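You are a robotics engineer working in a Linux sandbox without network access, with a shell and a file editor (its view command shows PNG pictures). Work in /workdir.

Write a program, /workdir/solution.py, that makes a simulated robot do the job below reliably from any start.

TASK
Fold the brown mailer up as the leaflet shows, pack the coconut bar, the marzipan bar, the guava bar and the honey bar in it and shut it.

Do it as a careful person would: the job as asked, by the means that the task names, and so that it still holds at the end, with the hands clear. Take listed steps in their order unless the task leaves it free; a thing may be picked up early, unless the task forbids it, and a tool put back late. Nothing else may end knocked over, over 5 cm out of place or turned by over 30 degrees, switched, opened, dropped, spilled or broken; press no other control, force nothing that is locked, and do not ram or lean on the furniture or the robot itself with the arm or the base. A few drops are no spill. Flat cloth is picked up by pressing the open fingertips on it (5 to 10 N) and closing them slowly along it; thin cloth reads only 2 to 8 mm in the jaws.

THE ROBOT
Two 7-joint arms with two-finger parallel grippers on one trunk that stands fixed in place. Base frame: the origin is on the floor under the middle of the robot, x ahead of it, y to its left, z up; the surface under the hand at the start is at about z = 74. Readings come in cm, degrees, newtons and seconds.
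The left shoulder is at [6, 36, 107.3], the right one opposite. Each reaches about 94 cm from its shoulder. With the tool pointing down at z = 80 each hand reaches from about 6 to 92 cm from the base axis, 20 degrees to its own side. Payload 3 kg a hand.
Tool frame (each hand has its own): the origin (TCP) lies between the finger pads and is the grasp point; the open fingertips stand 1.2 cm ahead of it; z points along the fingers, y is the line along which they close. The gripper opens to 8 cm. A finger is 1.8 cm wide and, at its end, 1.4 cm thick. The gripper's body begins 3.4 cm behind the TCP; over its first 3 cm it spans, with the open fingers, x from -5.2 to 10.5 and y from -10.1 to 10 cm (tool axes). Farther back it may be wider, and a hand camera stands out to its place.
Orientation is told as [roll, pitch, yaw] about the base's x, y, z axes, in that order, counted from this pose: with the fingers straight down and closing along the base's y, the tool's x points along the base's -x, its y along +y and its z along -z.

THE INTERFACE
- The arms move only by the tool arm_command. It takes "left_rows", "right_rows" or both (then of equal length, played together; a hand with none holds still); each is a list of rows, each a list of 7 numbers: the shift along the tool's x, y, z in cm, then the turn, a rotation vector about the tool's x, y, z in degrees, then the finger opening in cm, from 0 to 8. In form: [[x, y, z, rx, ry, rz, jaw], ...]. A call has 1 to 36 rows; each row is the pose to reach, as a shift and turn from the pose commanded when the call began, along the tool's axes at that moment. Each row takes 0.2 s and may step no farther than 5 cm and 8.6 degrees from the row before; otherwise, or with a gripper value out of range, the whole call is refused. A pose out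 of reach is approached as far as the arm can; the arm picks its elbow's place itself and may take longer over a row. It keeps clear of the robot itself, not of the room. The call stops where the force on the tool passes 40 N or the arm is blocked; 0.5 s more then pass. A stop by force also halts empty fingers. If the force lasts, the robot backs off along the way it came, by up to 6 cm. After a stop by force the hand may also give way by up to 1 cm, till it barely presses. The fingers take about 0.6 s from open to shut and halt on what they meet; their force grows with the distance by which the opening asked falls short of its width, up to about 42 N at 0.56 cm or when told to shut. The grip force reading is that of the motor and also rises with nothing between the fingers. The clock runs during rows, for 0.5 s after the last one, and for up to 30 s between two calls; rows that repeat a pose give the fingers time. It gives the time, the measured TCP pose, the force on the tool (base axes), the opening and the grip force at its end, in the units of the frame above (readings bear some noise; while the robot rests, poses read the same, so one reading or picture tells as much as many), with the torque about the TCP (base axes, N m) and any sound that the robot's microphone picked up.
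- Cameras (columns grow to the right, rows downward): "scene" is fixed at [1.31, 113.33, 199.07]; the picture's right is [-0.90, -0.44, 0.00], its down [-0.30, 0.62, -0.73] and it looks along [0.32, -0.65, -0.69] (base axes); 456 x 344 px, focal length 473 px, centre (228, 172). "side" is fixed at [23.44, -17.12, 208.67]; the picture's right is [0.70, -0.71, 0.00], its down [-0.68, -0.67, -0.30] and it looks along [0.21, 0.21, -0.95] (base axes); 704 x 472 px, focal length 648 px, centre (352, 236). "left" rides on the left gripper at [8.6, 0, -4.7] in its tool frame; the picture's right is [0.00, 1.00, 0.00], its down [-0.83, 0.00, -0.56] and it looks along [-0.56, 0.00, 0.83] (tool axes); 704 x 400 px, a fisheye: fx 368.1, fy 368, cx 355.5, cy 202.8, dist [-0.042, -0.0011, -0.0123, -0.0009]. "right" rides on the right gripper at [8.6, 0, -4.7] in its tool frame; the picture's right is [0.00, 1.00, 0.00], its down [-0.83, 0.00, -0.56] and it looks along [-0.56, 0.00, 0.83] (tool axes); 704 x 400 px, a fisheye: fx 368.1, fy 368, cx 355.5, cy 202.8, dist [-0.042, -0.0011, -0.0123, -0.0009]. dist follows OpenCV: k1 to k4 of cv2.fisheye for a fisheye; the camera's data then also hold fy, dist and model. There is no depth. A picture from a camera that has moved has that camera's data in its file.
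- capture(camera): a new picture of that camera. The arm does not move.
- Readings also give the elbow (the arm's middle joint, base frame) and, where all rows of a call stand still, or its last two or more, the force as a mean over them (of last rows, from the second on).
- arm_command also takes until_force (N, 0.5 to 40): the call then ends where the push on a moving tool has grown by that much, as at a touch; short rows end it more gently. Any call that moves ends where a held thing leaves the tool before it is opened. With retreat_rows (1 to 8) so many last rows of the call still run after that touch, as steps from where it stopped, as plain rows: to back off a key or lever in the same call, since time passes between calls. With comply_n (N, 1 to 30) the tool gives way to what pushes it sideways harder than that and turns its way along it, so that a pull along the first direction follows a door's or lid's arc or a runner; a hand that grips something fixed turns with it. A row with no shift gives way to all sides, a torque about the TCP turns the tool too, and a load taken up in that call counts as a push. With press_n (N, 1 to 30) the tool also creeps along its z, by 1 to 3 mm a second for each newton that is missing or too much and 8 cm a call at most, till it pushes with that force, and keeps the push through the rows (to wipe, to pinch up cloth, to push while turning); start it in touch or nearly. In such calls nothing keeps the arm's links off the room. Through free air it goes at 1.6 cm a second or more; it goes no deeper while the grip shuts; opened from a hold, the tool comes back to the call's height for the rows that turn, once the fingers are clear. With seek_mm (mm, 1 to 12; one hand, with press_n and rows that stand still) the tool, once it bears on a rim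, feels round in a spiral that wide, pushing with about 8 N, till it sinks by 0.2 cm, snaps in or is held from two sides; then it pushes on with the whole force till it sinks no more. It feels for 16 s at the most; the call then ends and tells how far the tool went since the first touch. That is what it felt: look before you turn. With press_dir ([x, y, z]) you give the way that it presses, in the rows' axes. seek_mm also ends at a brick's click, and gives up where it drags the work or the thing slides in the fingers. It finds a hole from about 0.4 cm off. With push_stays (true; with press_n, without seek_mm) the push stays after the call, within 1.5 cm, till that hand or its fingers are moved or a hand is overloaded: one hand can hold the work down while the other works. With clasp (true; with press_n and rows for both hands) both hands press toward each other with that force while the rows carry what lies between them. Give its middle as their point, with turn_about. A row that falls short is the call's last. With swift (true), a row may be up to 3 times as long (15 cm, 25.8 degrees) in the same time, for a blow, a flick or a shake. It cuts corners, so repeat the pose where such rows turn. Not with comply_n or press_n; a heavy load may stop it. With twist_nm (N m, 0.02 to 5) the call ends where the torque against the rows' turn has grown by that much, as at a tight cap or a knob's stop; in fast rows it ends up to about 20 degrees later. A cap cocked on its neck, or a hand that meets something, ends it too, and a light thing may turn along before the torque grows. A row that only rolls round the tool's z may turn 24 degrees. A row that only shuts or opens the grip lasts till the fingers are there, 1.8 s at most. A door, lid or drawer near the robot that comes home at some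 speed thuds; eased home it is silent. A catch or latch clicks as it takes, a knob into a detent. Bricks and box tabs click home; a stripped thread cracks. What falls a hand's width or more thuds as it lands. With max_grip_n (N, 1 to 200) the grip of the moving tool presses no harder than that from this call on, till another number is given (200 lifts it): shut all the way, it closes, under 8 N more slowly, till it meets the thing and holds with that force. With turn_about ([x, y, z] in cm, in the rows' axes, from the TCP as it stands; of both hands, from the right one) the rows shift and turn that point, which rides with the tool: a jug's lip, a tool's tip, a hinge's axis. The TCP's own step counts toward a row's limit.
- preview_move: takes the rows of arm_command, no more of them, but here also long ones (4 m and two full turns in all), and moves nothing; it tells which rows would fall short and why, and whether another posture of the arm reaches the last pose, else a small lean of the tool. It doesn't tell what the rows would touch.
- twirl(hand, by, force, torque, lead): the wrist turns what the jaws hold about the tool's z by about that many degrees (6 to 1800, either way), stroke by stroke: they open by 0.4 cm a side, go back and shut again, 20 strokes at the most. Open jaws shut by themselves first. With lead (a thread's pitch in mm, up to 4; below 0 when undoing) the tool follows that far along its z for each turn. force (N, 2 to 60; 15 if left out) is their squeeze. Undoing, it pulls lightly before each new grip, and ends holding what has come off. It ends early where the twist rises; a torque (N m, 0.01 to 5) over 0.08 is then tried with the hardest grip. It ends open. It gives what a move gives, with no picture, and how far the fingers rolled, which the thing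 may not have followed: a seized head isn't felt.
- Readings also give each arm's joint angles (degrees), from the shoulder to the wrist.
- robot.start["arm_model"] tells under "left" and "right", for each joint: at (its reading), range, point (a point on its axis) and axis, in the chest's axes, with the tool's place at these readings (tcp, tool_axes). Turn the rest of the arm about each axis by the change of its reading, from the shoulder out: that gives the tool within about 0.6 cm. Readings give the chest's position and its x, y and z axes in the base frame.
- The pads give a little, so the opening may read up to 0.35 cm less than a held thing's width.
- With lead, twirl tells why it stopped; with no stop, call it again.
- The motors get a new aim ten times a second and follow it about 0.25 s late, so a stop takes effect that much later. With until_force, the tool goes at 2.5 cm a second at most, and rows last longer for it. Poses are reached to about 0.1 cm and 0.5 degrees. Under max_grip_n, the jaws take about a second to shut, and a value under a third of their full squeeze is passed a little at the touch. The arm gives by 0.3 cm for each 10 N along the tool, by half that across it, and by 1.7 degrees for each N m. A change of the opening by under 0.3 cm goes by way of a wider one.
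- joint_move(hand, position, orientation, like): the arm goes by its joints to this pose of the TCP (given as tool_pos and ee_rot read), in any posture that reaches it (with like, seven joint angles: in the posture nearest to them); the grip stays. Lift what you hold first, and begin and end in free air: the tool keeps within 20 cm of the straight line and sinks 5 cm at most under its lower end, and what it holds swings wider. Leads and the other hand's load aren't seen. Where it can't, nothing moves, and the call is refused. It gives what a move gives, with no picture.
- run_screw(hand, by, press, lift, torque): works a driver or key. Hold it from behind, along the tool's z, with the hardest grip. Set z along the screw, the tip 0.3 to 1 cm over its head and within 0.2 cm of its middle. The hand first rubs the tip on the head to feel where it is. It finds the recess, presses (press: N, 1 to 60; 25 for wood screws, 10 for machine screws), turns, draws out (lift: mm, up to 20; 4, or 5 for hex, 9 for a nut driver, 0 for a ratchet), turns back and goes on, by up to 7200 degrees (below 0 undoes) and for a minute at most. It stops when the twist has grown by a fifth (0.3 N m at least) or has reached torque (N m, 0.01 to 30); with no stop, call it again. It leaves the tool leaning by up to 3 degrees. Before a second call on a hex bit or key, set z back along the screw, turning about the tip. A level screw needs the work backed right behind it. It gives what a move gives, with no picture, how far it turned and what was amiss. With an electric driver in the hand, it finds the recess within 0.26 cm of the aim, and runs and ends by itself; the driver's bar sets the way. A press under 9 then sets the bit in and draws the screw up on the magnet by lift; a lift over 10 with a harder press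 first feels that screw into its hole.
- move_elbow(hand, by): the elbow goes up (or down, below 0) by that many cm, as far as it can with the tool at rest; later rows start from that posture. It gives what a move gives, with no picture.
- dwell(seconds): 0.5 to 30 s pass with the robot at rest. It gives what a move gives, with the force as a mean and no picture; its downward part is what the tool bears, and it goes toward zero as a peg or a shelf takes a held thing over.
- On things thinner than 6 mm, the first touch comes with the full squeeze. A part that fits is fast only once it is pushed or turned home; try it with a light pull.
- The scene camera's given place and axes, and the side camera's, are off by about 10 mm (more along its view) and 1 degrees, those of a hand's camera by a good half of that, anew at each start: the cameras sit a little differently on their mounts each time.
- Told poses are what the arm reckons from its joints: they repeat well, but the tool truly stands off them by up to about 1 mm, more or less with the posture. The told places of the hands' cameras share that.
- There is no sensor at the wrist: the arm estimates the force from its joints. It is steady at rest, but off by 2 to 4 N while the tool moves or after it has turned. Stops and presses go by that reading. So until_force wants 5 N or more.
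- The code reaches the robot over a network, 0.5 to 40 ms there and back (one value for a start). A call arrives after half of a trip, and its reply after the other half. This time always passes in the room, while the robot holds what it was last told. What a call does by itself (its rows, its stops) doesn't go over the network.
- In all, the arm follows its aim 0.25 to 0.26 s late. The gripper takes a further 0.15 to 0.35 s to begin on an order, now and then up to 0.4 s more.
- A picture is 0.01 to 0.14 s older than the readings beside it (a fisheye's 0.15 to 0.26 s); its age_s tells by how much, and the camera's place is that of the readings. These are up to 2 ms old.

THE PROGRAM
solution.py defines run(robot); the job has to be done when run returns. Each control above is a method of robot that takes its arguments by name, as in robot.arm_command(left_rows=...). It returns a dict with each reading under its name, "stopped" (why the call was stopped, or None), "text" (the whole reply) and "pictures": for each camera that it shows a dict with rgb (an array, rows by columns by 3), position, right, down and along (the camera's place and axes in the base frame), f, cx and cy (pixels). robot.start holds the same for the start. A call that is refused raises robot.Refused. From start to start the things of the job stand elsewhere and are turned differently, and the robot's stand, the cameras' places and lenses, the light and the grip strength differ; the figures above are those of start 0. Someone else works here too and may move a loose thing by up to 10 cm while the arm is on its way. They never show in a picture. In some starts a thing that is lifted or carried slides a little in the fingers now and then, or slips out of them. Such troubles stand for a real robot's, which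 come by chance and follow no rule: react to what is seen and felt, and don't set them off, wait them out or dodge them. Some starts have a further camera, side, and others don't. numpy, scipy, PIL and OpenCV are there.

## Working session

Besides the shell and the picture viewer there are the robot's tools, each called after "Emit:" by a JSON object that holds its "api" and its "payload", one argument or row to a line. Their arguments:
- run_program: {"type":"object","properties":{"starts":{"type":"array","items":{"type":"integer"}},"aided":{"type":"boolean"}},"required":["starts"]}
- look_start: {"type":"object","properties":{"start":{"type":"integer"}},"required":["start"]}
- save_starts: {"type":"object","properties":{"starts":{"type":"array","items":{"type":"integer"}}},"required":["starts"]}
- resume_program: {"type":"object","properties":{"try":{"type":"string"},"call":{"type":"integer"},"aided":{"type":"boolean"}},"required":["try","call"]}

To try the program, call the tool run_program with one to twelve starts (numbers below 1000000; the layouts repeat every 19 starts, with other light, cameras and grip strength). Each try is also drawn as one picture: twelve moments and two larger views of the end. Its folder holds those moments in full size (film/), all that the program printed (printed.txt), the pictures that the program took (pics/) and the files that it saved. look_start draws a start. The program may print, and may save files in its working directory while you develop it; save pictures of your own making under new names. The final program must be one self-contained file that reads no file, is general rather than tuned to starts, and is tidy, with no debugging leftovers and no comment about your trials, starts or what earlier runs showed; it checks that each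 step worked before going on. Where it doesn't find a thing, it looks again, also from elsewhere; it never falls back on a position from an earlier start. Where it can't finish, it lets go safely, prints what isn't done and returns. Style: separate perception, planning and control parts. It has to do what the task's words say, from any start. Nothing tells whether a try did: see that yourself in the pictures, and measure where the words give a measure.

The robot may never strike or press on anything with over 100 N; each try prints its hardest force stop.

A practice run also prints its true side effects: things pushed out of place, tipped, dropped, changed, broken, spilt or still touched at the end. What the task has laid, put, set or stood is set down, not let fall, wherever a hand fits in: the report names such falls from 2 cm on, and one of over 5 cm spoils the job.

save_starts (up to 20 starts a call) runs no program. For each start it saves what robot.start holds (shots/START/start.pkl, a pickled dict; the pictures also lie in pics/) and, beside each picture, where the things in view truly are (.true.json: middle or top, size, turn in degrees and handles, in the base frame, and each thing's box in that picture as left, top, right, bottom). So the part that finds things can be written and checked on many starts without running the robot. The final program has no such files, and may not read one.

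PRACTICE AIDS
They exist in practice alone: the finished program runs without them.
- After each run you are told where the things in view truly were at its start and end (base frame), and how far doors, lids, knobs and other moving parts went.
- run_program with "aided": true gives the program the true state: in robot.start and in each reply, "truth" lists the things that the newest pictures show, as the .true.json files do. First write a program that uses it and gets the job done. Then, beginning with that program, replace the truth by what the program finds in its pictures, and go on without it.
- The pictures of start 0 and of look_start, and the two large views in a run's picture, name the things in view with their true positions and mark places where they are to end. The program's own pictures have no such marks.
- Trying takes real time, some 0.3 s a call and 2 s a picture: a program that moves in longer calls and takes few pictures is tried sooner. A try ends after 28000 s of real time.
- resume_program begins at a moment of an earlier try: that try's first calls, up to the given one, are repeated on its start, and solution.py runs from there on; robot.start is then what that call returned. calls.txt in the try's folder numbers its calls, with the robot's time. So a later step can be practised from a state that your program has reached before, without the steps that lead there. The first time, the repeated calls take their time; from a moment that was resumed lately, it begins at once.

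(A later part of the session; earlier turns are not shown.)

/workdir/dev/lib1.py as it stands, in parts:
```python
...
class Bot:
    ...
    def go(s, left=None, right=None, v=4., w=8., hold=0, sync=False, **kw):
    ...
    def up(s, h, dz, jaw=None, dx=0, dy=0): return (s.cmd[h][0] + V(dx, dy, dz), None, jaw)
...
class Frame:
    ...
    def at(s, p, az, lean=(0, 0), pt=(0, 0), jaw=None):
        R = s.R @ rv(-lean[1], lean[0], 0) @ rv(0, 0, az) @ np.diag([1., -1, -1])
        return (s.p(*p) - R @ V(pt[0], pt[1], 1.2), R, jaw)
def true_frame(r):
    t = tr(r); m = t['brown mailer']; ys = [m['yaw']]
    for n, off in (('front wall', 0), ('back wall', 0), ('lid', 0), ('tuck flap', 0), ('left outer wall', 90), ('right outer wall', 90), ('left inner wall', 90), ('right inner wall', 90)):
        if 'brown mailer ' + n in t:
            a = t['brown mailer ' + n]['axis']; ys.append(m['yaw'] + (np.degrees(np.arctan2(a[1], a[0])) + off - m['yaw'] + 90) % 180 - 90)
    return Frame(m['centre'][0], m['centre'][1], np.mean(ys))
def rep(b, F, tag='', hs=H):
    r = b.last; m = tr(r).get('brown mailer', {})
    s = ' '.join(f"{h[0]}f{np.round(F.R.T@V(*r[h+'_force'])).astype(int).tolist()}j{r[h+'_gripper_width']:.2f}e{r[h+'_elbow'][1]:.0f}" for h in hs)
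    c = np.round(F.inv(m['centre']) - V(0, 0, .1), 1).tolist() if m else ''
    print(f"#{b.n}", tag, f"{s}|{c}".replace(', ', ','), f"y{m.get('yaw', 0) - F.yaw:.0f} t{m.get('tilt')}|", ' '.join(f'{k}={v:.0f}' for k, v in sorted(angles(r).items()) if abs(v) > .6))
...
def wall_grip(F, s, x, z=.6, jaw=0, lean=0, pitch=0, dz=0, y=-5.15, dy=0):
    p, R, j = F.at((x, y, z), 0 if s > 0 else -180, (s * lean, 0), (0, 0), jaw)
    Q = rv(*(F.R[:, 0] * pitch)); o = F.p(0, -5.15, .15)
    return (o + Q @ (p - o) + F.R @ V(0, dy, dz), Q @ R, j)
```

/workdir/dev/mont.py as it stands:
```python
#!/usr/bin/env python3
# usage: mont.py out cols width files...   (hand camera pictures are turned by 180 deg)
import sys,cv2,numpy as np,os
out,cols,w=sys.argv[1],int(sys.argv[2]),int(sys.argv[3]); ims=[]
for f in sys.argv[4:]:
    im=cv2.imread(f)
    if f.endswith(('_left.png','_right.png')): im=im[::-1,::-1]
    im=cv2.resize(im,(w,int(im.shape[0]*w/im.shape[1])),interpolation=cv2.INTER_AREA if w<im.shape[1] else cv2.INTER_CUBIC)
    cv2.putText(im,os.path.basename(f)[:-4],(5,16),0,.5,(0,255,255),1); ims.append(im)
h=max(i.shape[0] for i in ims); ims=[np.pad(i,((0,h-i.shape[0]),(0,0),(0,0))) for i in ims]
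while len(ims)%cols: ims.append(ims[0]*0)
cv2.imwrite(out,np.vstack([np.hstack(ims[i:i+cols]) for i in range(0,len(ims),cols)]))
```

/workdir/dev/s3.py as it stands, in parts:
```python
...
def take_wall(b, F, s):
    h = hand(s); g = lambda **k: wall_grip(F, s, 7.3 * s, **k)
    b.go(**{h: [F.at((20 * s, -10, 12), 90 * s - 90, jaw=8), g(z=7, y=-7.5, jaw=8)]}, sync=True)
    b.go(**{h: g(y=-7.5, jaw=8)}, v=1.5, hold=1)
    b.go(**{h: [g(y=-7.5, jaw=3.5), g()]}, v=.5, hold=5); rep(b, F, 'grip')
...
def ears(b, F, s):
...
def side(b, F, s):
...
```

```bash
cd /workdir && cat dev/lib1.py dev/s1.py dev/s2.py dev/s3.py dev/m.py && ls runs | tail -30
```

```text
import numpy as np, cv2, json, pickle, builtins, os
from scipy.spatial.transform import Rotation as Rot
def print(*a, **k):
    with open('log.txt', 'a') as f: builtins.print(*a, file=f, **k)
def variant(): return int(os.getcwd().split('start')[-1].split('_')[0]) // 19
R0 = np.diag([-1., 1., -1.])
def rpy2R(rpy): return Rot.from_euler('xyz', rpy, degrees=True).as_matrix() @ R0
def V(*a): return np.array(a, float)
def rv(*a): return Rot.from_rotvec(a, degrees=True).as_matrix()
def cs(a): return V(np.cos(np.radians(a)), np.sin(np.radians(a)))
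H = ('left', 'right')
class Halt(Exception): pass
def split(R, h):
    up = -R[:, 2]; ax = np.cross([0, 0, 1], up); s = np.linalg.norm(ax)
    sw = ax / max(s, 1e-9) * np.degrees(np.arctan2(s, up[2]))
    x = rv(*sw).T @ R[:, 0]; psi = np.degrees(np.arctan2(-x[1], -x[0]))
    lo = -180 if h == 'left' else -125
    return V(sw[0], sw[1], (psi - lo) % 360 + lo)
def join(q): return rv(q[0], q[1], 0) @ rv(0, 0, q[2]) @ R0
class Bot:
    def __init__(s, robot):
        s.r = robot; s.last = robot.start; s.cmd = {}; s.n = 0; s.strict = 1
        for h in H: s.sync(h, True)
    def meas(s, h): return V(*s.last[h + '_tool_pos']), rpy2R(s.last[h + '_ee_rot'])
    def sync(s, h, jaw=False):
        p, R = s.meas(h)
        s.cmd[h] = (p, R, float(np.clip(s.last[h + '_gripper_width'], 0, 8)) if jaw else s.cmd[h][2])
    def snap(s, *cams):
        for c in cams: s.r.capture(camera=c); s.n += 1
    def play(s, paths, **kw):
        n = len(next(iter(paths.values())))
        for i in range(0, n, 36):
            a = {}
            for h, path in paths.items():
                p0, Q, _ = s.cmd[h]
                a[h + '_rows'] = [[*map(float, Q.T @ (p - p0)), *map(float, Rot.from_matrix(Q.T @ R).as_rotvec(degrees=True)), float(j)] for p, R, j in path[i:i + 36]]
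            s.last = s.r.arm_command(**a, **kw); s.n += 1
            odd = [l[:150] for l in s.last['text'].split('\n') if not l.startswith(('clock', 'left_', 'right_', 'chest', 'left joints', 'right joints')) and 'stops so far' not in l and 'mean' not in l]
            if odd: print('  !!', s.n, odd)
            for h, path in paths.items():
                s.cmd[h] = path[i:i + 36][-1]
                if 'press_n' in kw or 'comply_n' in kw or any('short' in l and h in l for l in odd): s.sync(h)
            if s.last['stopped']:
                for h in H: s.sync(h)
                if 'until_force' not in kw and s.strict: raise Halt()
                break
        return s.last
    def go(s, left=None, right=None, v=4., w=8., hold=0, sync=False, **kw):
        tg = {h: (t if isinstance(t, list) else [t]) for h, t in zip(H, (left, right)) if t is not None}
        paths = {h: [] for h in tg}; cur = {h: s.cmd[h] for h in tg}
        for k in range(max(len(t) for t in tg.values())):
            nx = {}; n = 1
            for h in tg:
                t = tuple(tg[h][min(k, len(tg[h]) - 1)]) + (None,) * 3
                nx[h] = tuple(cur[h][i] if t[i] is None else t[i] for i in range(3))
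                n = max(n, int(np.ceil(np.linalg.norm(nx[h][0] - cur[h][0]) / v)), int(np.ceil(np.linalg.norm(split(cur[h][1], h) - split(nx[h][1], h)) * 1.1 / w)))
            for h in tg:
                a, b = cur[h], nx[h]; qa, qb = split(a[1], h), split(b[1], h)
                for i in range(1, n + 1):
                    f = i / n
                    paths[h].append((a[0] + (b[0] - a[0]) * f, join(qa + (qb - qa) * f), a[2] + (b[2] - a[2]) * f))
            cur = nx
        for h in tg: paths[h] += [paths[h][-1]] * (hold or 2 * sync)
        r = s.play(paths, **kw)
        if sync:
            for h in tg: s.sync(h)
        return r
    def up(s, h, dz, jaw=None, dx=0, dy=0): return (s.cmd[h][0] + V(dx, dy, dz), None, jaw)
SHORT = {'front wall':'F','back wall':'B','lid':'L','tuck flap':'T','left front ear':'lfe','right front ear':'rfe','left back ear':'lbe','right back ear':'rbe','left outer wall':'lo','right outer wall':'ro','left wall top':'lt','right wall top':'rt','left inner wall':'li','right inner wall':'ri','left lid wing':'lw','right lid wing':'rw'}
def tr(r): return {t['name']: t for t in r.get('truth', [])}
def angles(r): return {SHORT[n[13:]]: t['now'] for n, t in tr(r).items() if 'now' in t}
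class Frame:
    def __init__(s, x, y, yaw, z=74.): s.o = V(x, y, z); s.R = rv(0, 0, yaw); s.yaw = yaw
    def p(s, *a): return s.o + s.R @ V(*a)
    def inv(s, p): return s.R.T @ (V(*p) - s.o)
    def at(s, p, az, lean=(0, 0), pt=(0, 0), jaw=None):
        R = s.R @ rv(-lean[1], lean[0], 0) @ rv(0, 0, az) @ np.diag([1., -1, -1])
        return (s.p(*p) - R @ V(pt[0], pt[1], 1.2), R, jaw)
def true_frame(r):
    t = tr(r); m = t['brown mailer']; ys = [m['yaw']]
    for n, off in (('front wall', 0), ('back wall', 0), ('lid', 0), ('tuck flap', 0), ('left outer wall', 90), ('right outer wall', 90), ('left inner wall', 90), ('right inner wall', 90)):
        if 'brown mailer ' + n in t:
            a = t['brown mailer ' + n]['axis']; ys.append(m['yaw'] + (np.degrees(np.arctan2(a[1], a[0])) + off - m['yaw'] + 90) % 180 - 90)
    return Frame(m['centre'][0], m['centre'][1], np.mean(ys))
def rep(b, F, tag='', hs=H):
    r = b.last; m = tr(r).get('brown mailer', {})
    s = ' '.join(f"{h[0]}f{np.round(F.R.T@V(*r[h+'_force'])).astype(int).tolist()}j{r[h+'_gripper_width']:.2f}e{r[h+'_elbow'][1]:.0f}" for h in hs)
    c = np.round(F.inv(m['centre']) - V(0, 0, .1), 1).tolist() if m else ''
    print(f"#{b.n}", tag, f"{s}|{c}".replace(', ', ','), f"y{m.get('yaw', 0) - F.yaw:.0f} t{m.get('tilt')}|", ' '.join(f'{k}={v:.0f}' for k, v in sorted(angles(r).items()) if abs(v) > .6))
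def run(robot):
    try: main(robot)
    except Halt:
        print('HALT'); robot.capture(camera='left'); robot.capture(camera='right')
def wall_grip(F, s, x, z=.6, jaw=0, lean=0, pitch=0, dz=0, y=-5.15, dy=0):
    p, R, j = F.at((x, y, z), 0 if s > 0 else -180, (s * lean, 0), (0, 0), jaw)
    Q = rv(*(F.R[:, 0] * pitch)); o = F.p(0, -5.15, .15)
    return (o + Q @ (p - o) + F.R @ V(0, dy, dz), Q @ R, j)
def drag(b, goal):
    for it in range(6):
        F = true_frame(b.last); c = F.p(0, 1.5, 0); g = goal.p(0, 1.5, 0)
        turn = (goal.yaw - F.yaw + 180) % 360 - 180
        if abs(turn) < 2.5 and np.linalg.norm(g - c) < .7: return
        turn = np.clip(turn, -60, 60)
        def pair(f, z):
            G = Frame(*(c + (g - c) * f)[:2], -90 + turn * (f - .5))
            return dict(left=G.at((-10, 0, z), -180, (-15, 0), (.9, 0), 0), right=G.at((10, 0, z), 0, (15, 0), (.9, 0), 0))
        def seq(*ps): return {h: [p[h] for p in ps] for h in H}
        b.go(**seq(pair(0, 8), pair(0, 1.5)), sync=True)
        b.go(**pair(0, -.1), v=.5, hold=2); rep(b, goal, 'press')
        b.go(**seq(*[pair(f, -.1) for f in np.linspace(0, 1, 7)[1:]]), v=.8, w=4); rep(b, goal, 'dragged')
        b.go(**pair(1, 8))
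def front(b):
    F = true_frame(b.last)
    hold = lambda z, y=0: F.at((0, y, z), 90, (0, 22), (.9, 0), 4)
    def lift(a, r=4.0):
        p = V(-5.15, .15) + r * cs(180 - a) + .15 * cs(270 - a)
        return F.at((0, *p), -90, (0, -32), (-.9, 0), 4)
    def tip(y, z): return F.at((0, y, z), -90, (0, -32), (-.9, 0), 4)
    b.go(left=F.at((-22, -8, 12), -90), right=F.at((14, 4, 12), 90, (0, 22)))
    b.go(left=tip(-11.5, 8), right=hold(8, 3))
    b.go(left=tip(-11, -1.6), right=hold(1.5), sync=True)
    b.go(right=hold(-.65), v=.5, hold=2); rep(b, F, 'hold')
    def edge(a, d):
        e = V(-5.15, .15) + 4.85 * cs(180 - a) + .15 * cs(270 - a)
        return tip(*(e + d * cs(-58)))
    b.go(left=edge(0, 1.9), v=.5)
    for A in ([5, 10, 15], [20, 30, 40], [50, 60, 70, 80, 90, 100]):
        b.go(left=[edge(a, 1.9 - a / 100) for a in A], v=.6); rep(b, F, A[-1])
    b.snap('left', 'right')
    b.go(left=[edge(a, .9) for a in (80, 60, 45)] + [tip(-10, 3), tip(-12, 8)], v=1.5); rep(b, F, 'rel')
    b.go(right=hold(8, 3)); b.go(left=F.at((-20, -8, 14), -90), right=F.at((22, 4, 14), 0), sync=True); rep(b, F, 'end')
def back1(b):
    F = true_frame(b.last)
    g = lambda **k: wall_grip(F, -1, -3, **k)
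    hold = lambda z: F.at((6, 8.8, z), 60, 28 * cs(60), (.9, 0), 0)
    b.go(right=F.at((16, 12, 12), 60, jaw=0), left=[F.at((-10, -8, 14), -180, jaw=8), g(z=7, y=-7.2, jaw=8)], sync=True)
    b.go(left=g(y=-7.2, jaw=8), v=1.5, hold=1)
    b.go(left=[g(y=-7.2, jaw=3), g()], v=.5, hold=5); rep(b, F, 'grip')
    b.go(right=[hold(5), hold(1.5)], sync=True); b.go(right=hold(-.6), v=.4, hold=1)
    def arc(a): return g(dy=10.3 - 10.3 * cs(a)[0], dz=10.3 * cs(a)[1], pitch=-a * .35)
    for A in ([5, 10, 20], [30, 40, 50, 62]):
        b.go(left=[arc(a) for a in A], v=1); rep(b, F, A[-1])
    b.go(left=[arc(a) for a in (50, 40, 30)], v=2); rep(b, F, 'rel')
    b.go(right=[hold(2), F.at((20, 14, 6), 60, 20 * cs(60)), F.at((26, 4, 12), 0)]); rep(b, F, 'off')
    b.go(left=[arc(a) for a in (20, 10, 3)], v=2); b.go(left=g(), v=.3); rep(b, F, 'down')
    b.go(left=g(jaw=8), hold=5); b.go(left=[g(z=1, y=-7.2, jaw=8), g(z=9, y=-7.2, jaw=8)], v=2, sync=True); rep(b, F, 'let go')
def back2(b):
    F = true_frame(b.last)
    def lid(a, out=0):
        d = np.interp(a, [60, 90], [2., 0])
        e = V(5.15, .15 - d) + 16 * cs(a) + .15 * cs(a - 90)
        return F.at((6.8 + out, *e), 0, (34, 0), (-.9, 1.4), 0)
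    def wall(a, out=0):
        e = V(5.15, .15) + 4.2 * cs(a) + (.15 + out) * cs(a - 90)
        t = np.interp(a, [90, 170], [38, 5])
        return F.at((-2, *e), 90, (0, t), (-.9, 0), 4)
    hold = lambda z: F.at((-18.3, 0, z), -180, (-18, 0), (.9, 0), 5.5)
    b.go(right=[F.at((22, 14, 12), 0, jaw=0), lid(17, 7)], left=[hold(9), hold(2.5)], sync=True); b.go(left=hold(-.6), v=.4, hold=1)
    for A in ([17, 30, 40, 50, 60, 70, 80, 90], [100, 110, 120, 130, 138]):
        b.go(right=[lid(a) for a in A], v=2); rep(b, F, A[-1])
    b.go(right=[lid(a) for a in (130, 115, 100, 85, 70, 60)] + [lid(60, 9)], v=3); rep(b, F, 'rel')
    b.go(right=[F.at((14, 18, 10), 90, (0, 25), jaw=4), F.at((-2, 16, 5), 90, (0, 30)), wall(65, 2.5)], sync=True); rep(b, F, 'behind')
    for A in ([70, 85, 100, 115, 130], [140, 150, 160], [168], [176], [182]):
        b.go(right=[wall(a) for a in A], v=.7 if A[0] < 160 else .3, w=4); rep(b, F, A[-1])
    b.go(right=[wall(a) for a in (160, 140, 120, 100, 80)] + [wall(70, 4)], v=1.5); rep(b, F, 'rel')
    b.go(right=[F.at((24, 12, 10), 90, (0, 20)), F.at((26, 0, 16), 0)], left=[hold(6), F.at((-22, -6, 14), -180)], sync=True); rep(b, F, 'end')
def hand(s): return H[s > 0]
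def take_wall(b, F, s):
    h = hand(s); g = lambda **k: wall_grip(F, s, 7.3 * s, **k)
    b.go(**{h: [F.at((20 * s, -10, 12), 90 * s - 90, jaw=8), g(z=7, y=-7.5, jaw=8)]}, sync=True)
    b.go(**{h: g(y=-7.5, jaw=8)}, v=1.5, hold=1)
    b.go(**{h: [g(y=-7.5, jaw=3.5), g()]}, v=.5, hold=5); rep(b, F, 'grip')
def drop_wall(b, F, s):
    h = hand(s); g = lambda **k: wall_grip(F, s, 7.3 * s, **k)
    b.go(**{h: g(jaw=8)}, hold=5); b.go(**{h: [g(z=1, y=-7.5, jaw=8), g(z=7, y=-7.5, jaw=8), F.at((20 * s, -10, 12), 90 * s - 90)]}, v=2.5, sync=True); rep(b, F, 'let go')
def ears(b, F, s):
    h = hand(s); az = 90 * s - 90
    def spot(e, front, half, r=3.2, z=2.8):
        u = cs(e); n = cs(e - 90); p = r * u + (.15 + np.abs(n) @ half) * n
        return V(s * (9.5 + p[0]), (p[1] - 5.15) * front, z)
    A = lambda p, t: F.at(p, az, (s * t, 0), (0, -4.7 * s), 8)
    hf = V(.87, .7); up = V(0, 0, 3.5)
    b.go(**{h: [A(spot(-25, 1, hf) + 2 * up, 20), A(spot(-25, 1, hf), 20)]}, sync=True)
    b.go(**{h: [A(spot(e, 1, hf), 20) for e in range(0, 166, 15)]}, v=1, hold=1); rep(b, F, 'fe')
    b.go(**{h: [A(spot(e, 1, hf), 20) for e in (135, 105, 75)] + [A(V(s * 13.5, -2.5, 6.5), 25), A(V(s * 13.5, 7.5, 6.5), 33), A(V(s * 13.3, 7.5, 3), 33)]}, v=2); rep(b, F, 'behind')
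    b.go(**{h: [A(spot(e, -1, hf, 3.4, 3), 33) for e in range(0, 76, 15)]}, v=1, hold=1); rep(b, F, 'be1')
    B = lambda p: F.at(p, -90, (0, -30), (0, 4.7 * s), 8); hf = V(.7, .8)
    b.go(**{h: [A(V(s * 17, 3.5, 3.5), 30), A(V(s * 20, 2, 8), 15), B(V(s * 18, 2, 6)), B(V(s * 15.5, 4.4, 2.8))]}, v=2.5, sync=True); rep(b, F, 'beside')
    b.go(**{h: [B(spot(e, -1, hf)) for e in range(45, 166, 15)]}, v=1, hold=1); rep(b, F, 'be2')
    b.go(**{h: [B(spot(e, -1, hf)) for e in (135, 105, 75)] + [B(V(s * 13, 1.5, 7)), F.at((s * 24, 0, 10), -90, jaw=0)]}, v=2, sync=True); rep(b, F, 'ears')
def side(b, F, s):
    h, o = hand(s), hand(-s); g = lambda **k: wall_grip(F, -s, -7.3 * s, **k)
    def P(x, z, t=0, jaw=0, pad=False, y=-.3): return F.at((s * x, y, z), -90, (s * t, -14 * (1 - t / 30)), (0, s * (jaw / 2 + (0 if pad else 1.4))), jaw)
    def flap(a):
        t = np.interp(a, [40, 90], [30, 8]); d = np.interp(a, [25, 90], [1.7, 1.1])
        return P(*(V(9.85, .15) + 10.3 * cs(a) + .15 * cs(a - 90) - d * cs(90 - t)), t)
    b.go(**{o: [g(dz=.5), g(dz=6.5, pitch=36)], h: [P(24, 8, 20), P(23.5, 3, 30)]}, v=2, w=6); rep(b, F, 'lifted'); b.snap(h)
    b.go(**{h: P(18.9, 3, 30)}, v=1); rep(b, F, 'under')
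    b.go(**{o: g(dz=.6), h: flap(25)}, v=1, w=5); b.go(**{o: g(dz=-.3)}, v=.2); rep(b, F, 'down')
    for A in ([35, 45, 55], [65, 75, 85, 93]):
        b.go(**{h: [flap(a) for a in A]}, v=1); rep(b, F, A[-1])
    over = lambda a: P(*(V(9.5, 5.1) + 4.1 * cs(a) + .15 * cs(a - 90)))
    for A in ([105, 120, 135], [150, 165, 178]):
        b.go(**{h: [over(a) for a in A]}, v=.7); rep(b, F, A[-1])
    b.snap(h)
    def pinch(a, r):
        x, z = V(9.15, 5) + r * cs(a) + .15 * cs(a - 90)
        return P(x, z, 0, np.interp(a, [180, 210], [10.5, 10.]) - x, True)
    b.go(**{h: [P(6.8, 5.4, 0, j, True) for j in np.linspace(.3, 3.7, 10)]}, hold=2); rep(b, F, 'open')
    for a, r in ((200, 2.5), (220, 2.8), (240, 3), (255, 3), (270, 3)):
        b.go(**{h: pinch(a, r)}, v=.3, hold=2); rep(b, F, a)
    b.snap(h)
    b.go(**{h: (None, None, 0)}, hold=3); rep(b, F, 'pinch')
    b.go(**{h: (None, None, 3)}, hold=3); rep(b, F, 'open'); b.snap(h)
def main(robot):
    b = Bot(robot)
    back2(b); F = true_frame(b.last); take_wall(b, F, -1); F = Frame(50, 1, -90)
    b.go(left=[b.up('left', .5), wall_grip(F, -1, -7.3, dz=.5)], v=1.5); b.go(left=wall_grip(F, -1, -7.3, dz=-.1), v=.2); rep(b, F, 'moved')
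    ears(b, F, 1); side(b, F, 1)
002_start0
003_start0
004_start0
005_start0
005_start19
005_start38
006_start0
006_start19
006_start38
007_start0
007_start19
007_start38
008_start0
008_start19
008_start38
008_start57
009_start0
009_start19
010_start0
011_start0
012_start0
013_start0
014_start0
015_start0
016_start0
017_start0
018_start0
019_start0
020_start0
```

```bash
cd /workdir && cat runs/020_start0/log.txt | tail -30; ls runs/020_start0 runs/020_start0/pics; tail -5 runs/020_start0/calls.txt; cat dev/last.sh; ls v | head -80; cat shots/0/pics/*side*.true.json | head -c 6000
```

```text
#3 90 lf[0,-5,29]j5.46e36 rf[0,4,-2]j0.00e-39|[-0.1,0.0,1.2] y0 t4| L=8 li=3 lo=-2 lt=2 rbe=1
#4 138 lf[0,-5,29]j5.46e36 rf[2,5,3]j0.00e-42|[-0.0,-0.1,0.6] y0 t3| L=10 lbe=-3 li=1 lo=2
#5 rel lf[-1,-5,30]j5.48e36 rf[1,3,-1]j0.00e-42|[-0.0,-0.1,0.1] y0 t0| L=1 T=2 lbe=-1 rbe=-1
#6 behind lf[-1,-4,30]j5.48e36 rf[1,3,0]j4.00e-27|[-0.0,-0.1,0.1] y0 t0| B=66 L=1 T=2 lbe=-1
#7 130 lf[0,-5,29]j5.48e36 rf[2,7,1]j4.00e-30|[-0.0,-0.1,0.1] y-1 t0| B=128 F=50 L=1 T=1 lbe=-1
#8 160 lf[0,-5,29]j5.48e36 rf[4,12,21]j4.00e-28|[-0.0,-0.1,-0.0] y-1 t0| B=142 F=50 L=1 T=1 lbe=-9
#9 168 lf[0,-5,28]j5.48e36 rf[8,11,33]j4.00e-28|[-0.0,-0.1,-0.0] y-1 t0| B=146 F=50 L=1 T=1 lbe=-19
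  !! 10 ['stopped in row 2 (right hand): the force on the tool passed its limit at 44 N (the readings are from after the stop); the commanded pose is now the me']
HALT
runs/020_start0:
calls.txt
film
film.png
log.txt
pics
printed.txt
solution.py

runs/020_start0/pics:
063_left.json
063_left.png
064_right.json
064_right.png
42 95.3 s arm_command
43 96.2 s arm_command
44 97.2 s arm_command
45 97.3 s capture
46 97.3 s capture
cd /workdir; n=$(ls runs | tail -1 | cut -d_ -f1); for d in runs/${n}_*; do echo $d; cat $d/log.txt; grep -A12 Traceback $d/printed.txt; ls $d/pics | grep png | grep -v ^000 | tr '\n' ' '; echo; done; date
a.png
b.png
{"time_s": 0.0, "things": [{"name": "brown mailer", "centre": [46.9, 6.9, 74.1], "size": [19.6, 10.3, 0.3], "yaw": -70.0, "tilt": 0, "foot_top_z": [74.0, 74.3], "box": [295, 238, 399, 318]}, {"name": "coconut bar", "centre": [59.1, 29.3, 74.8], "size": [6.0, 3.2, 1.7], "yaw": 174.0, "tilt": 0, "foot_top_z": [74.0, 75.7], "box": [300, 156, 330, 184]}, {"name": "brown mailer inside", "top": [47.3, 7.1, 74.3], "size": [15.2, 7.6], "yaw": -70.0}, {"name": "marzipan bar", "centre": [47.0, 33.0, 74.8], "size": [6.0, 3.2, 1.7], "yaw": 114.0, "tilt": 0, "foot_top_z": [74.0, 75.7], "box": [248, 183, 279, 207]}, {"name": "guava bar", "centre": [51.0, -27.0, 74.8], "size": [6.0, 3.2, 1.7], "yaw": 122.0, "tilt": 0, "foot_top_z": [74.0, 75.7], "box": [463, 369, 494, 388]}, {"name": "honey bar", "centre": [74.7, -16.6, 74.8], "size": [6.0, 3.2, 1.7], "yaw": -131.0, "tilt": 0, "foot_top_z": [74.0, 75.7], "box": [507, 247, 525, 274]}, {"name": "brown mailer left back ear", "centre": [49.8, 20.5, 74.1], "handles": [[48.8, 22.0, 74.1]], "moves": "turns", "axis": [0.94, 0.35, 0.0], "pivot": [50.8, 18.5, 74.1], "now": 0.0, "shut_open": [90.0, 0.0], "box": [299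, 216, 326, 237]}, {"name": "brown mailer left lid wing", "centre": [57.5, 22.0, 74.1], "handles": [[58.0, 23.8, 74.1]], "moves": "turns", "axis": [0.94, 0.35, 0.0], "pivot": [57.8, 20.3, 74.1], "now": 0.0, "shut_open": [90.0, 0.0], "box": [322, 183, 347, 219]}, {"name": "brown mailer left inner wall", "centre": [40.7, 23.6, 74.1], "handles": [[40.1, 25.1, 74.1]], "moves": "turns", "axis": [0.94, 0.35, 0.0], "pivot": [41.5, 21.4, 74.1], "now": 0.0, "shut_open": [90.0, 0.0], "box": [253, 222, 292, 268]}, {"name": "brown mailer left wall top", "centre": [41.6, 21.1, 74.1], "moves": "turns", "axis": [0.94, 0.35, 0.0], "pivot": [41.8, 20.7, 74.1], "now": 0.0, "shut_open": [90.0, 0.0], "box": [272, 229, 294, 269]}, {"name": "brown mailer left outer wall", "centre": [42.6, 18.5, 74.1], "moves": "turns", "axis": [0.94, 0.35, 0.0], "pivot": [43.5, 16.2, 74.1], "now": -0.0, "shut_open": [90.0, 0.0], "box": [274, 228, 315, 280]}, {"name": "brown mailer right inner wall", "centre": [53.1, -9.7, 74.1], "handles": [[53.7, -11.3, 74.1]], "moves": "turns", "axis": [-0.94, -0.35, 0.0], "pivot": [52.3, -7.5, 74.1], "now": 0.0, "shut_open": [90.0, 0.0], "box": [405, 286, 430, 332]}, {"name": "brown mailer right wall top", "centre": [52.2, -7.2, 74.1], "moves": "turns", "axis": [-0.94, -0.35, 0.0], "pivot": [52.0, -6.9, 74.1], "now": 0.0, "shut_open": [90.0, 0.0], "box": [402, 285, 422, 327]}, {"name": "brown mailer left front ear", "centre": [35.8, 15.3, 74.1], "handles": [[35.6, 17.1, 74.1]], "moves": "turns", "axis": [0.94, 0.35, 0.0], "pivot": [36.4, 13.2, 74.1], "now": -0.0, "shut_open": [90.0, 0.0], "box": [270, 274, 295, 300]}, {"name": "brown mailer back wall", "centre": [54.0, 9.6, 74.1], "moves": "turns", "axis": [0.35, -0.94, 0.0], "pivot": [51.7, 8.7, 74.1], "now": -0.0, "shut_open":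 [90.0, 0.0], "box": [317, 219, 407, 273]}, {"name": "brown mailer lid", "centre": [61.0, 12.2, 74.1], "moves": "turns", "axis": [0.35, -0.94, 0.0], "pivot": [56.3, 10.4, 74.1], "now": -0.0, "shut_open": [90.0, 0.0], "box": [330, 182, 421, 252]}]}
```

View /workdir/start0/pics/000_scene.png

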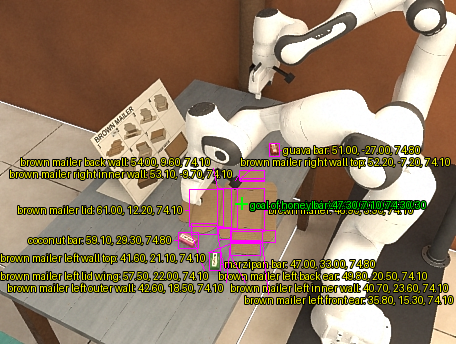

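```bash
cd /workdir
cat > dev/m.py <<'E'
def main(robot):
    b = Bot(robot); F = true_frame(b.last)
    b.go(right=[F.at((-2, 16, 5), 90, (0, 30)), F.at((24, 14, 10), 90, (0, 20)), F.at((26, 0, 16), 0)], left=[b.up('left', 6), F.at((-22, -6, 14), -180)], sync=True); rep(b, F, 'end')
    F = true_frame(b.last); take_wall(b, F, -1); F = Frame(50, 1, -90)
    b.go(left=[b.up('left', .5), wall_grip(F, -1, -7.3, dz=.5)], v=1.5); b.go(left=wall_grip(F, -1, -7.3, dz=-.1), v=.2); rep(b, F, 'moved')
    ears(b, F, 1); side(b, F, 1)
E
cat dev/lib1.py dev/s2.py dev/s3.py dev/m.py > solution.py
```

```text
(no output)
```

Emit:
{"api": "resume_program", "payload": {
  "try": "020_start0",
  "call": 40,
  "aided": true
}}

```text
start 0: the program ran to its end; ended at 151 s after 28 calls; force stops 1, the hardest at 43 N; side effects: parcel front is still touched; parcel right roll is still touched; parcel right inner is still touched; picture: runs/021_start0/film.png
truly, at the start (base frame, cm): brown mailer middle [46.9, 6.9, 74.1], turned -70.0 degrees; coconut bar middle [59.1, 29.3, 74.8], turned 174.0 degrees; brown mailer inside top [47.3, 7.1, 74.3], turned -70.0 degrees; marzipan bar middle [47.0, 33.0, 74.8], turned 114.0 degrees; guava bar middle [51.0, -27.0, 74.8], turned 122.0 degrees; honey bar middle [74.7, -16.6, 74.8], turned -131.0 degrees; brown mailer left back ear middle [49.8, 20.5, 74.1], turned to 0.0 degrees (shut 90.0, open 0.0); brown mailer left lid wing middle [57.5, 22.0, 74.1], turned to 0.0 degrees (shut 90.0, open 0.0); brown mailer left inner wall middle [40.7, 23.6, 74.1], turned to 0.0 degrees (shut 90.0, open 0.0); brown mailer left wall top middle [41.6, 21.1, 74.1], turned to 0.0 degrees (shut 90.0, open 0.0); brown mailer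 left outer wall middle [42.6, 18.5, 74.1], turned to -0.0 degrees (shut 90.0, open 0.0); brown mailer right inner wall middle [53.1, -9.7, 74.1], turned to 0.0 degrees (shut 90.0, open 0.0); brown mailer right wall top middle [52.2, -7.2, 74.1], turned to 0.0 degrees (shut 90.0, open 0.0); brown mailer left front ear middle [35.8, 15.3, 74.1], turned to -0.0 degrees (shut 90.0, open 0.0); brown mailer back wall middle [54.0, 9.6, 74.1], turned to -0.0 degrees (shut 90.0, open 0.0); brown mailer lid middle [61.0, 12.2, 74.1], turned to -0.0 degrees (shut 90.0, open 0.0)
truly, at the end (base frame, cm): brown mailer middle [50.1, 1.1, 74.2], turned -90.0 degrees; coconut bar middle [59.1, 29.3, 74.8], turned 174.0 degrees; brown mailer inside top [50.5, 1.1, 74.3], turned -90.0 degrees; marzipan bar middle [47.0, 33.0, 74.8], turned 114.0 degrees; guava bar middle [51.1, -22.2, 74.8], turned 122.0 degrees; honey bar middle [74.7, -16.6, 74.8], turned -131.0 degrees; brown mailer right wall top middle [50.2, -8.5, 79.2], turned to 58.9 degrees (shut 90.0, open 0.0); brown mailer right inner wall middle [50.2, -5.8, 79.1], turned to 38.1 degrees (shut 90.0, open 0.0); brown mailer right outer wall middle [50.2, -8.8, 76.6], turned to 89.9 degrees (shut 90.0, open 0.0); brown mailer left front ear middle [44.9, 12.7, 76.5], turned to 0.0 degrees (shut 90.0, open 0.0); brown mailer right front ear middle [47.2, -8.5, 76.5], turned to 89.5 degrees (shut 90.0, open 0.0); brown mailer right back ear middle [54.6, -8.2, 77.3], turned to 97.1 degrees (shut 90.0, open 0.0); brown mailer left outer wall middle [50.1, 13.4, 74.2], turned to 0.6 degrees (shut 90.0, open 0.0); brown mailer front wall middle [44.9, 1.0, 76.6], turned to 88.9 degrees (shut 90.0, open 0.0); brown mailer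 left wall top middle [50.1, 16.1, 74.2], turned to -0.5 degrees (shut 90.0, open 0.0); brown mailer right lid wing middle [60.4, -9.4, 82.8], turned to 0.1 degrees (shut 90.0, open 0.0)
truly, parts that move: brown mailer left back ear turns from 90 (shut) to 0 (open) degrees: 0 at the start, -2.9 to 0.3 on the way, -1.1 at the end; brown mailer left lid wing turns from 90 (shut) to 0 (open) degrees: 0 at the start, 0 to 0.1 on the way, 0.1 at the end; brown mailer left inner wall turns from 90 (shut) to 0 (open) degrees: 0 at the start, 0 to 3 on the way, 0.5 at the end; brown mailer left wall top turns from 90 (shut) to 0 (open) degrees: 0 at the start, -0.6 to 2.5 on the way, -0.5 at the end; brown mailer left outer wall turns from 90 (shut) to 0 (open) degrees: -0 at the start, -1.8 to 2.1 on the way, 0.6 at the end; brown mailer right inner wall turns from 90 (shut) to 0 (open) degrees: 0 at the start, 0 to 42.8 on the way, 38.1 at the end; brown mailer right wall top turns from 90 (shut) to 0 (open) degrees: 0 at the start, 0 to 61 on the way, 58.9 at the end; brown mailer left front ear turns from 90 (shut) to 0 (open) degrees: -0 at the start, -0 to -0 on the way, 0 at the end
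```

```bash
sh /workdir/dev/last.sh
```

```text
runs/021_start0
#1 end lf[0,-2,2]j5.46e30 rf[2,1,0]j4.00e-30|[0.0,0.0,0.1] y0 t0| lbe=-1 rbe=-1
#4 grip lf[-1,-1,2]j0.66e31 rf[3,2,0]j4.00e-30|[0.1,0.3,0.1] y0 t0| B=63 F=77 lbe=-1
#6 moved lf[0,-1,5]j0.26e32 rf[3,2,0]j4.00e-30|[0.1,-0.0,0.1] y0 t0| B=62 F=89 lbe=-1
#8 fe lf[-4,-3,8]j0.26e32 rf[0,2,1]j8.01e-29|[0.1,-0.0,-0.0] y0 t0| B=62 F=89 lbe=-1 rfe=165
#9 behind lf[0,-2,6]j0.26e32 rf[2,5,6]j8.01e-37|[0.1,-0.0,-0.0] y0 t0| F=89 rbe=-4 rfe=88
#10 be1 lf[-2,-3,6]j0.26e32 rf[5,0,13]j7.96e-38|[-0.0,-0.1,-0.0] y0 t0| F=89 rbe=54 rfe=88
#11 beside lf[0,-2,5]j0.26e32 rf[1,-1,1]j8.01e-28|[0.1,-0.0,-0.0] y0 t0| F=89 lbe=-1 rbe=24
#12 be2 lf[-2,-2,7]j0.26e32 rf[1,-3,4]j7.99e-18|[0.1,-0.0,0.1] y0 t0| F=89 rbe=146 rfe=88
#13 ears lf[2,-1,5]j0.26e32 rf[0,1,2]j0.00e-21|[0.1,-0.0,0.1] y0 t0| B=59 F=89 lbe=-1
#14 lifted lf[0,-2,1]j0.26e28 rf[0,0,5]j0.00e-23|[0.1,-0.4,4.7] y0 t21| B=59 F=34 lbe=-1
#16 under lf[-7,-3,2]j0.26e27 rf[8,2,3]j0.00e-22|[-0.2,-0.4,4.7] y0 t21| F=33 lbe=-1 rbe=74
#18 down lf[-3,-3,10]j0.26e31 rf[5,3,7]j0.00e-21|[0.1,-0.0,0.1] y0 t0| F=89 rbe=74 rfe=88 ri=10 ro=14 rt=11
#19 55 lf[-2,-3,10]j0.26e31 rf[3,-1,1]j0.00e-22|[0.1,-0.0,0.1] y0 t0| F=89 rbe=74 rfe=88 ri=8 ro=46 rt=9
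#20 93 lf[-1,-2,11]j0.26e31 rf[3,0,3]j0.00e-19|[0.1,-0.0,0.1] y0 t0| F=89 rbe=89 rfe=89 ri=6 ro=89 rt=7
#21 135 lf[-1,-3,9]j0.26e31 rf[4,0,1]j0.00e-14|[0.0,0.1,0.1] y0 t0| F=89 rbe=94 rfe=91 ri=13 ro=91 rt=37
  !! 22 ['right hand out of reach, approached as far as the arm can: row 3 (row 3: the arm would meet the other arm; short by 0.4 cm and 0.0 degrees)']
#22 178 lf[-2,-3,10]j0.26e31 rf[2,0,3]j0.00e-14|[0.0,0.1,-0.0] y0 t0| F=89 rbe=97 rfe=91 ri=12 ro=91 rt=53
  !! 24 ['right hand out of reach, approached as far as the arm can: row 1 (row 1: the arm would meet the other arm; short by 1.9 cm and 0.0 degrees)']
#24 open lf[-1,-2,10]j0.26e31 rf[0,0,4]j0.22e-14|[0.0,0.1,-0.0] y0 t0| F=89 rbe=92 rfe=89 ri=12 ro=86 rt=61
#25 200 lf[-1,0,8]j0.26e31 rf[-1,-7,33]j3.54e-14|[0.0,0.1,-0.0] y0 t0| F=89 rbe=91 rfe=89 ri=43 ro=85 rt=59
  !! 26 ['stopped in row 3 (right hand): the force on the tool passed its limit at 43 N (the readings are from after the stop); the commanded pose is now the me']
HALT
079_right.png 088_right.png 093_left.png 094_right.png 
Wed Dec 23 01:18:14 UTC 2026
```

```bash
cd /workdir && P=runs/021_start0/pics; python3 dev/mont.py v/a.png 2 700 $P/079_right.png $P/088_right.png $P/093_left.png $P/094_right.png
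```

```text
(no output)
```

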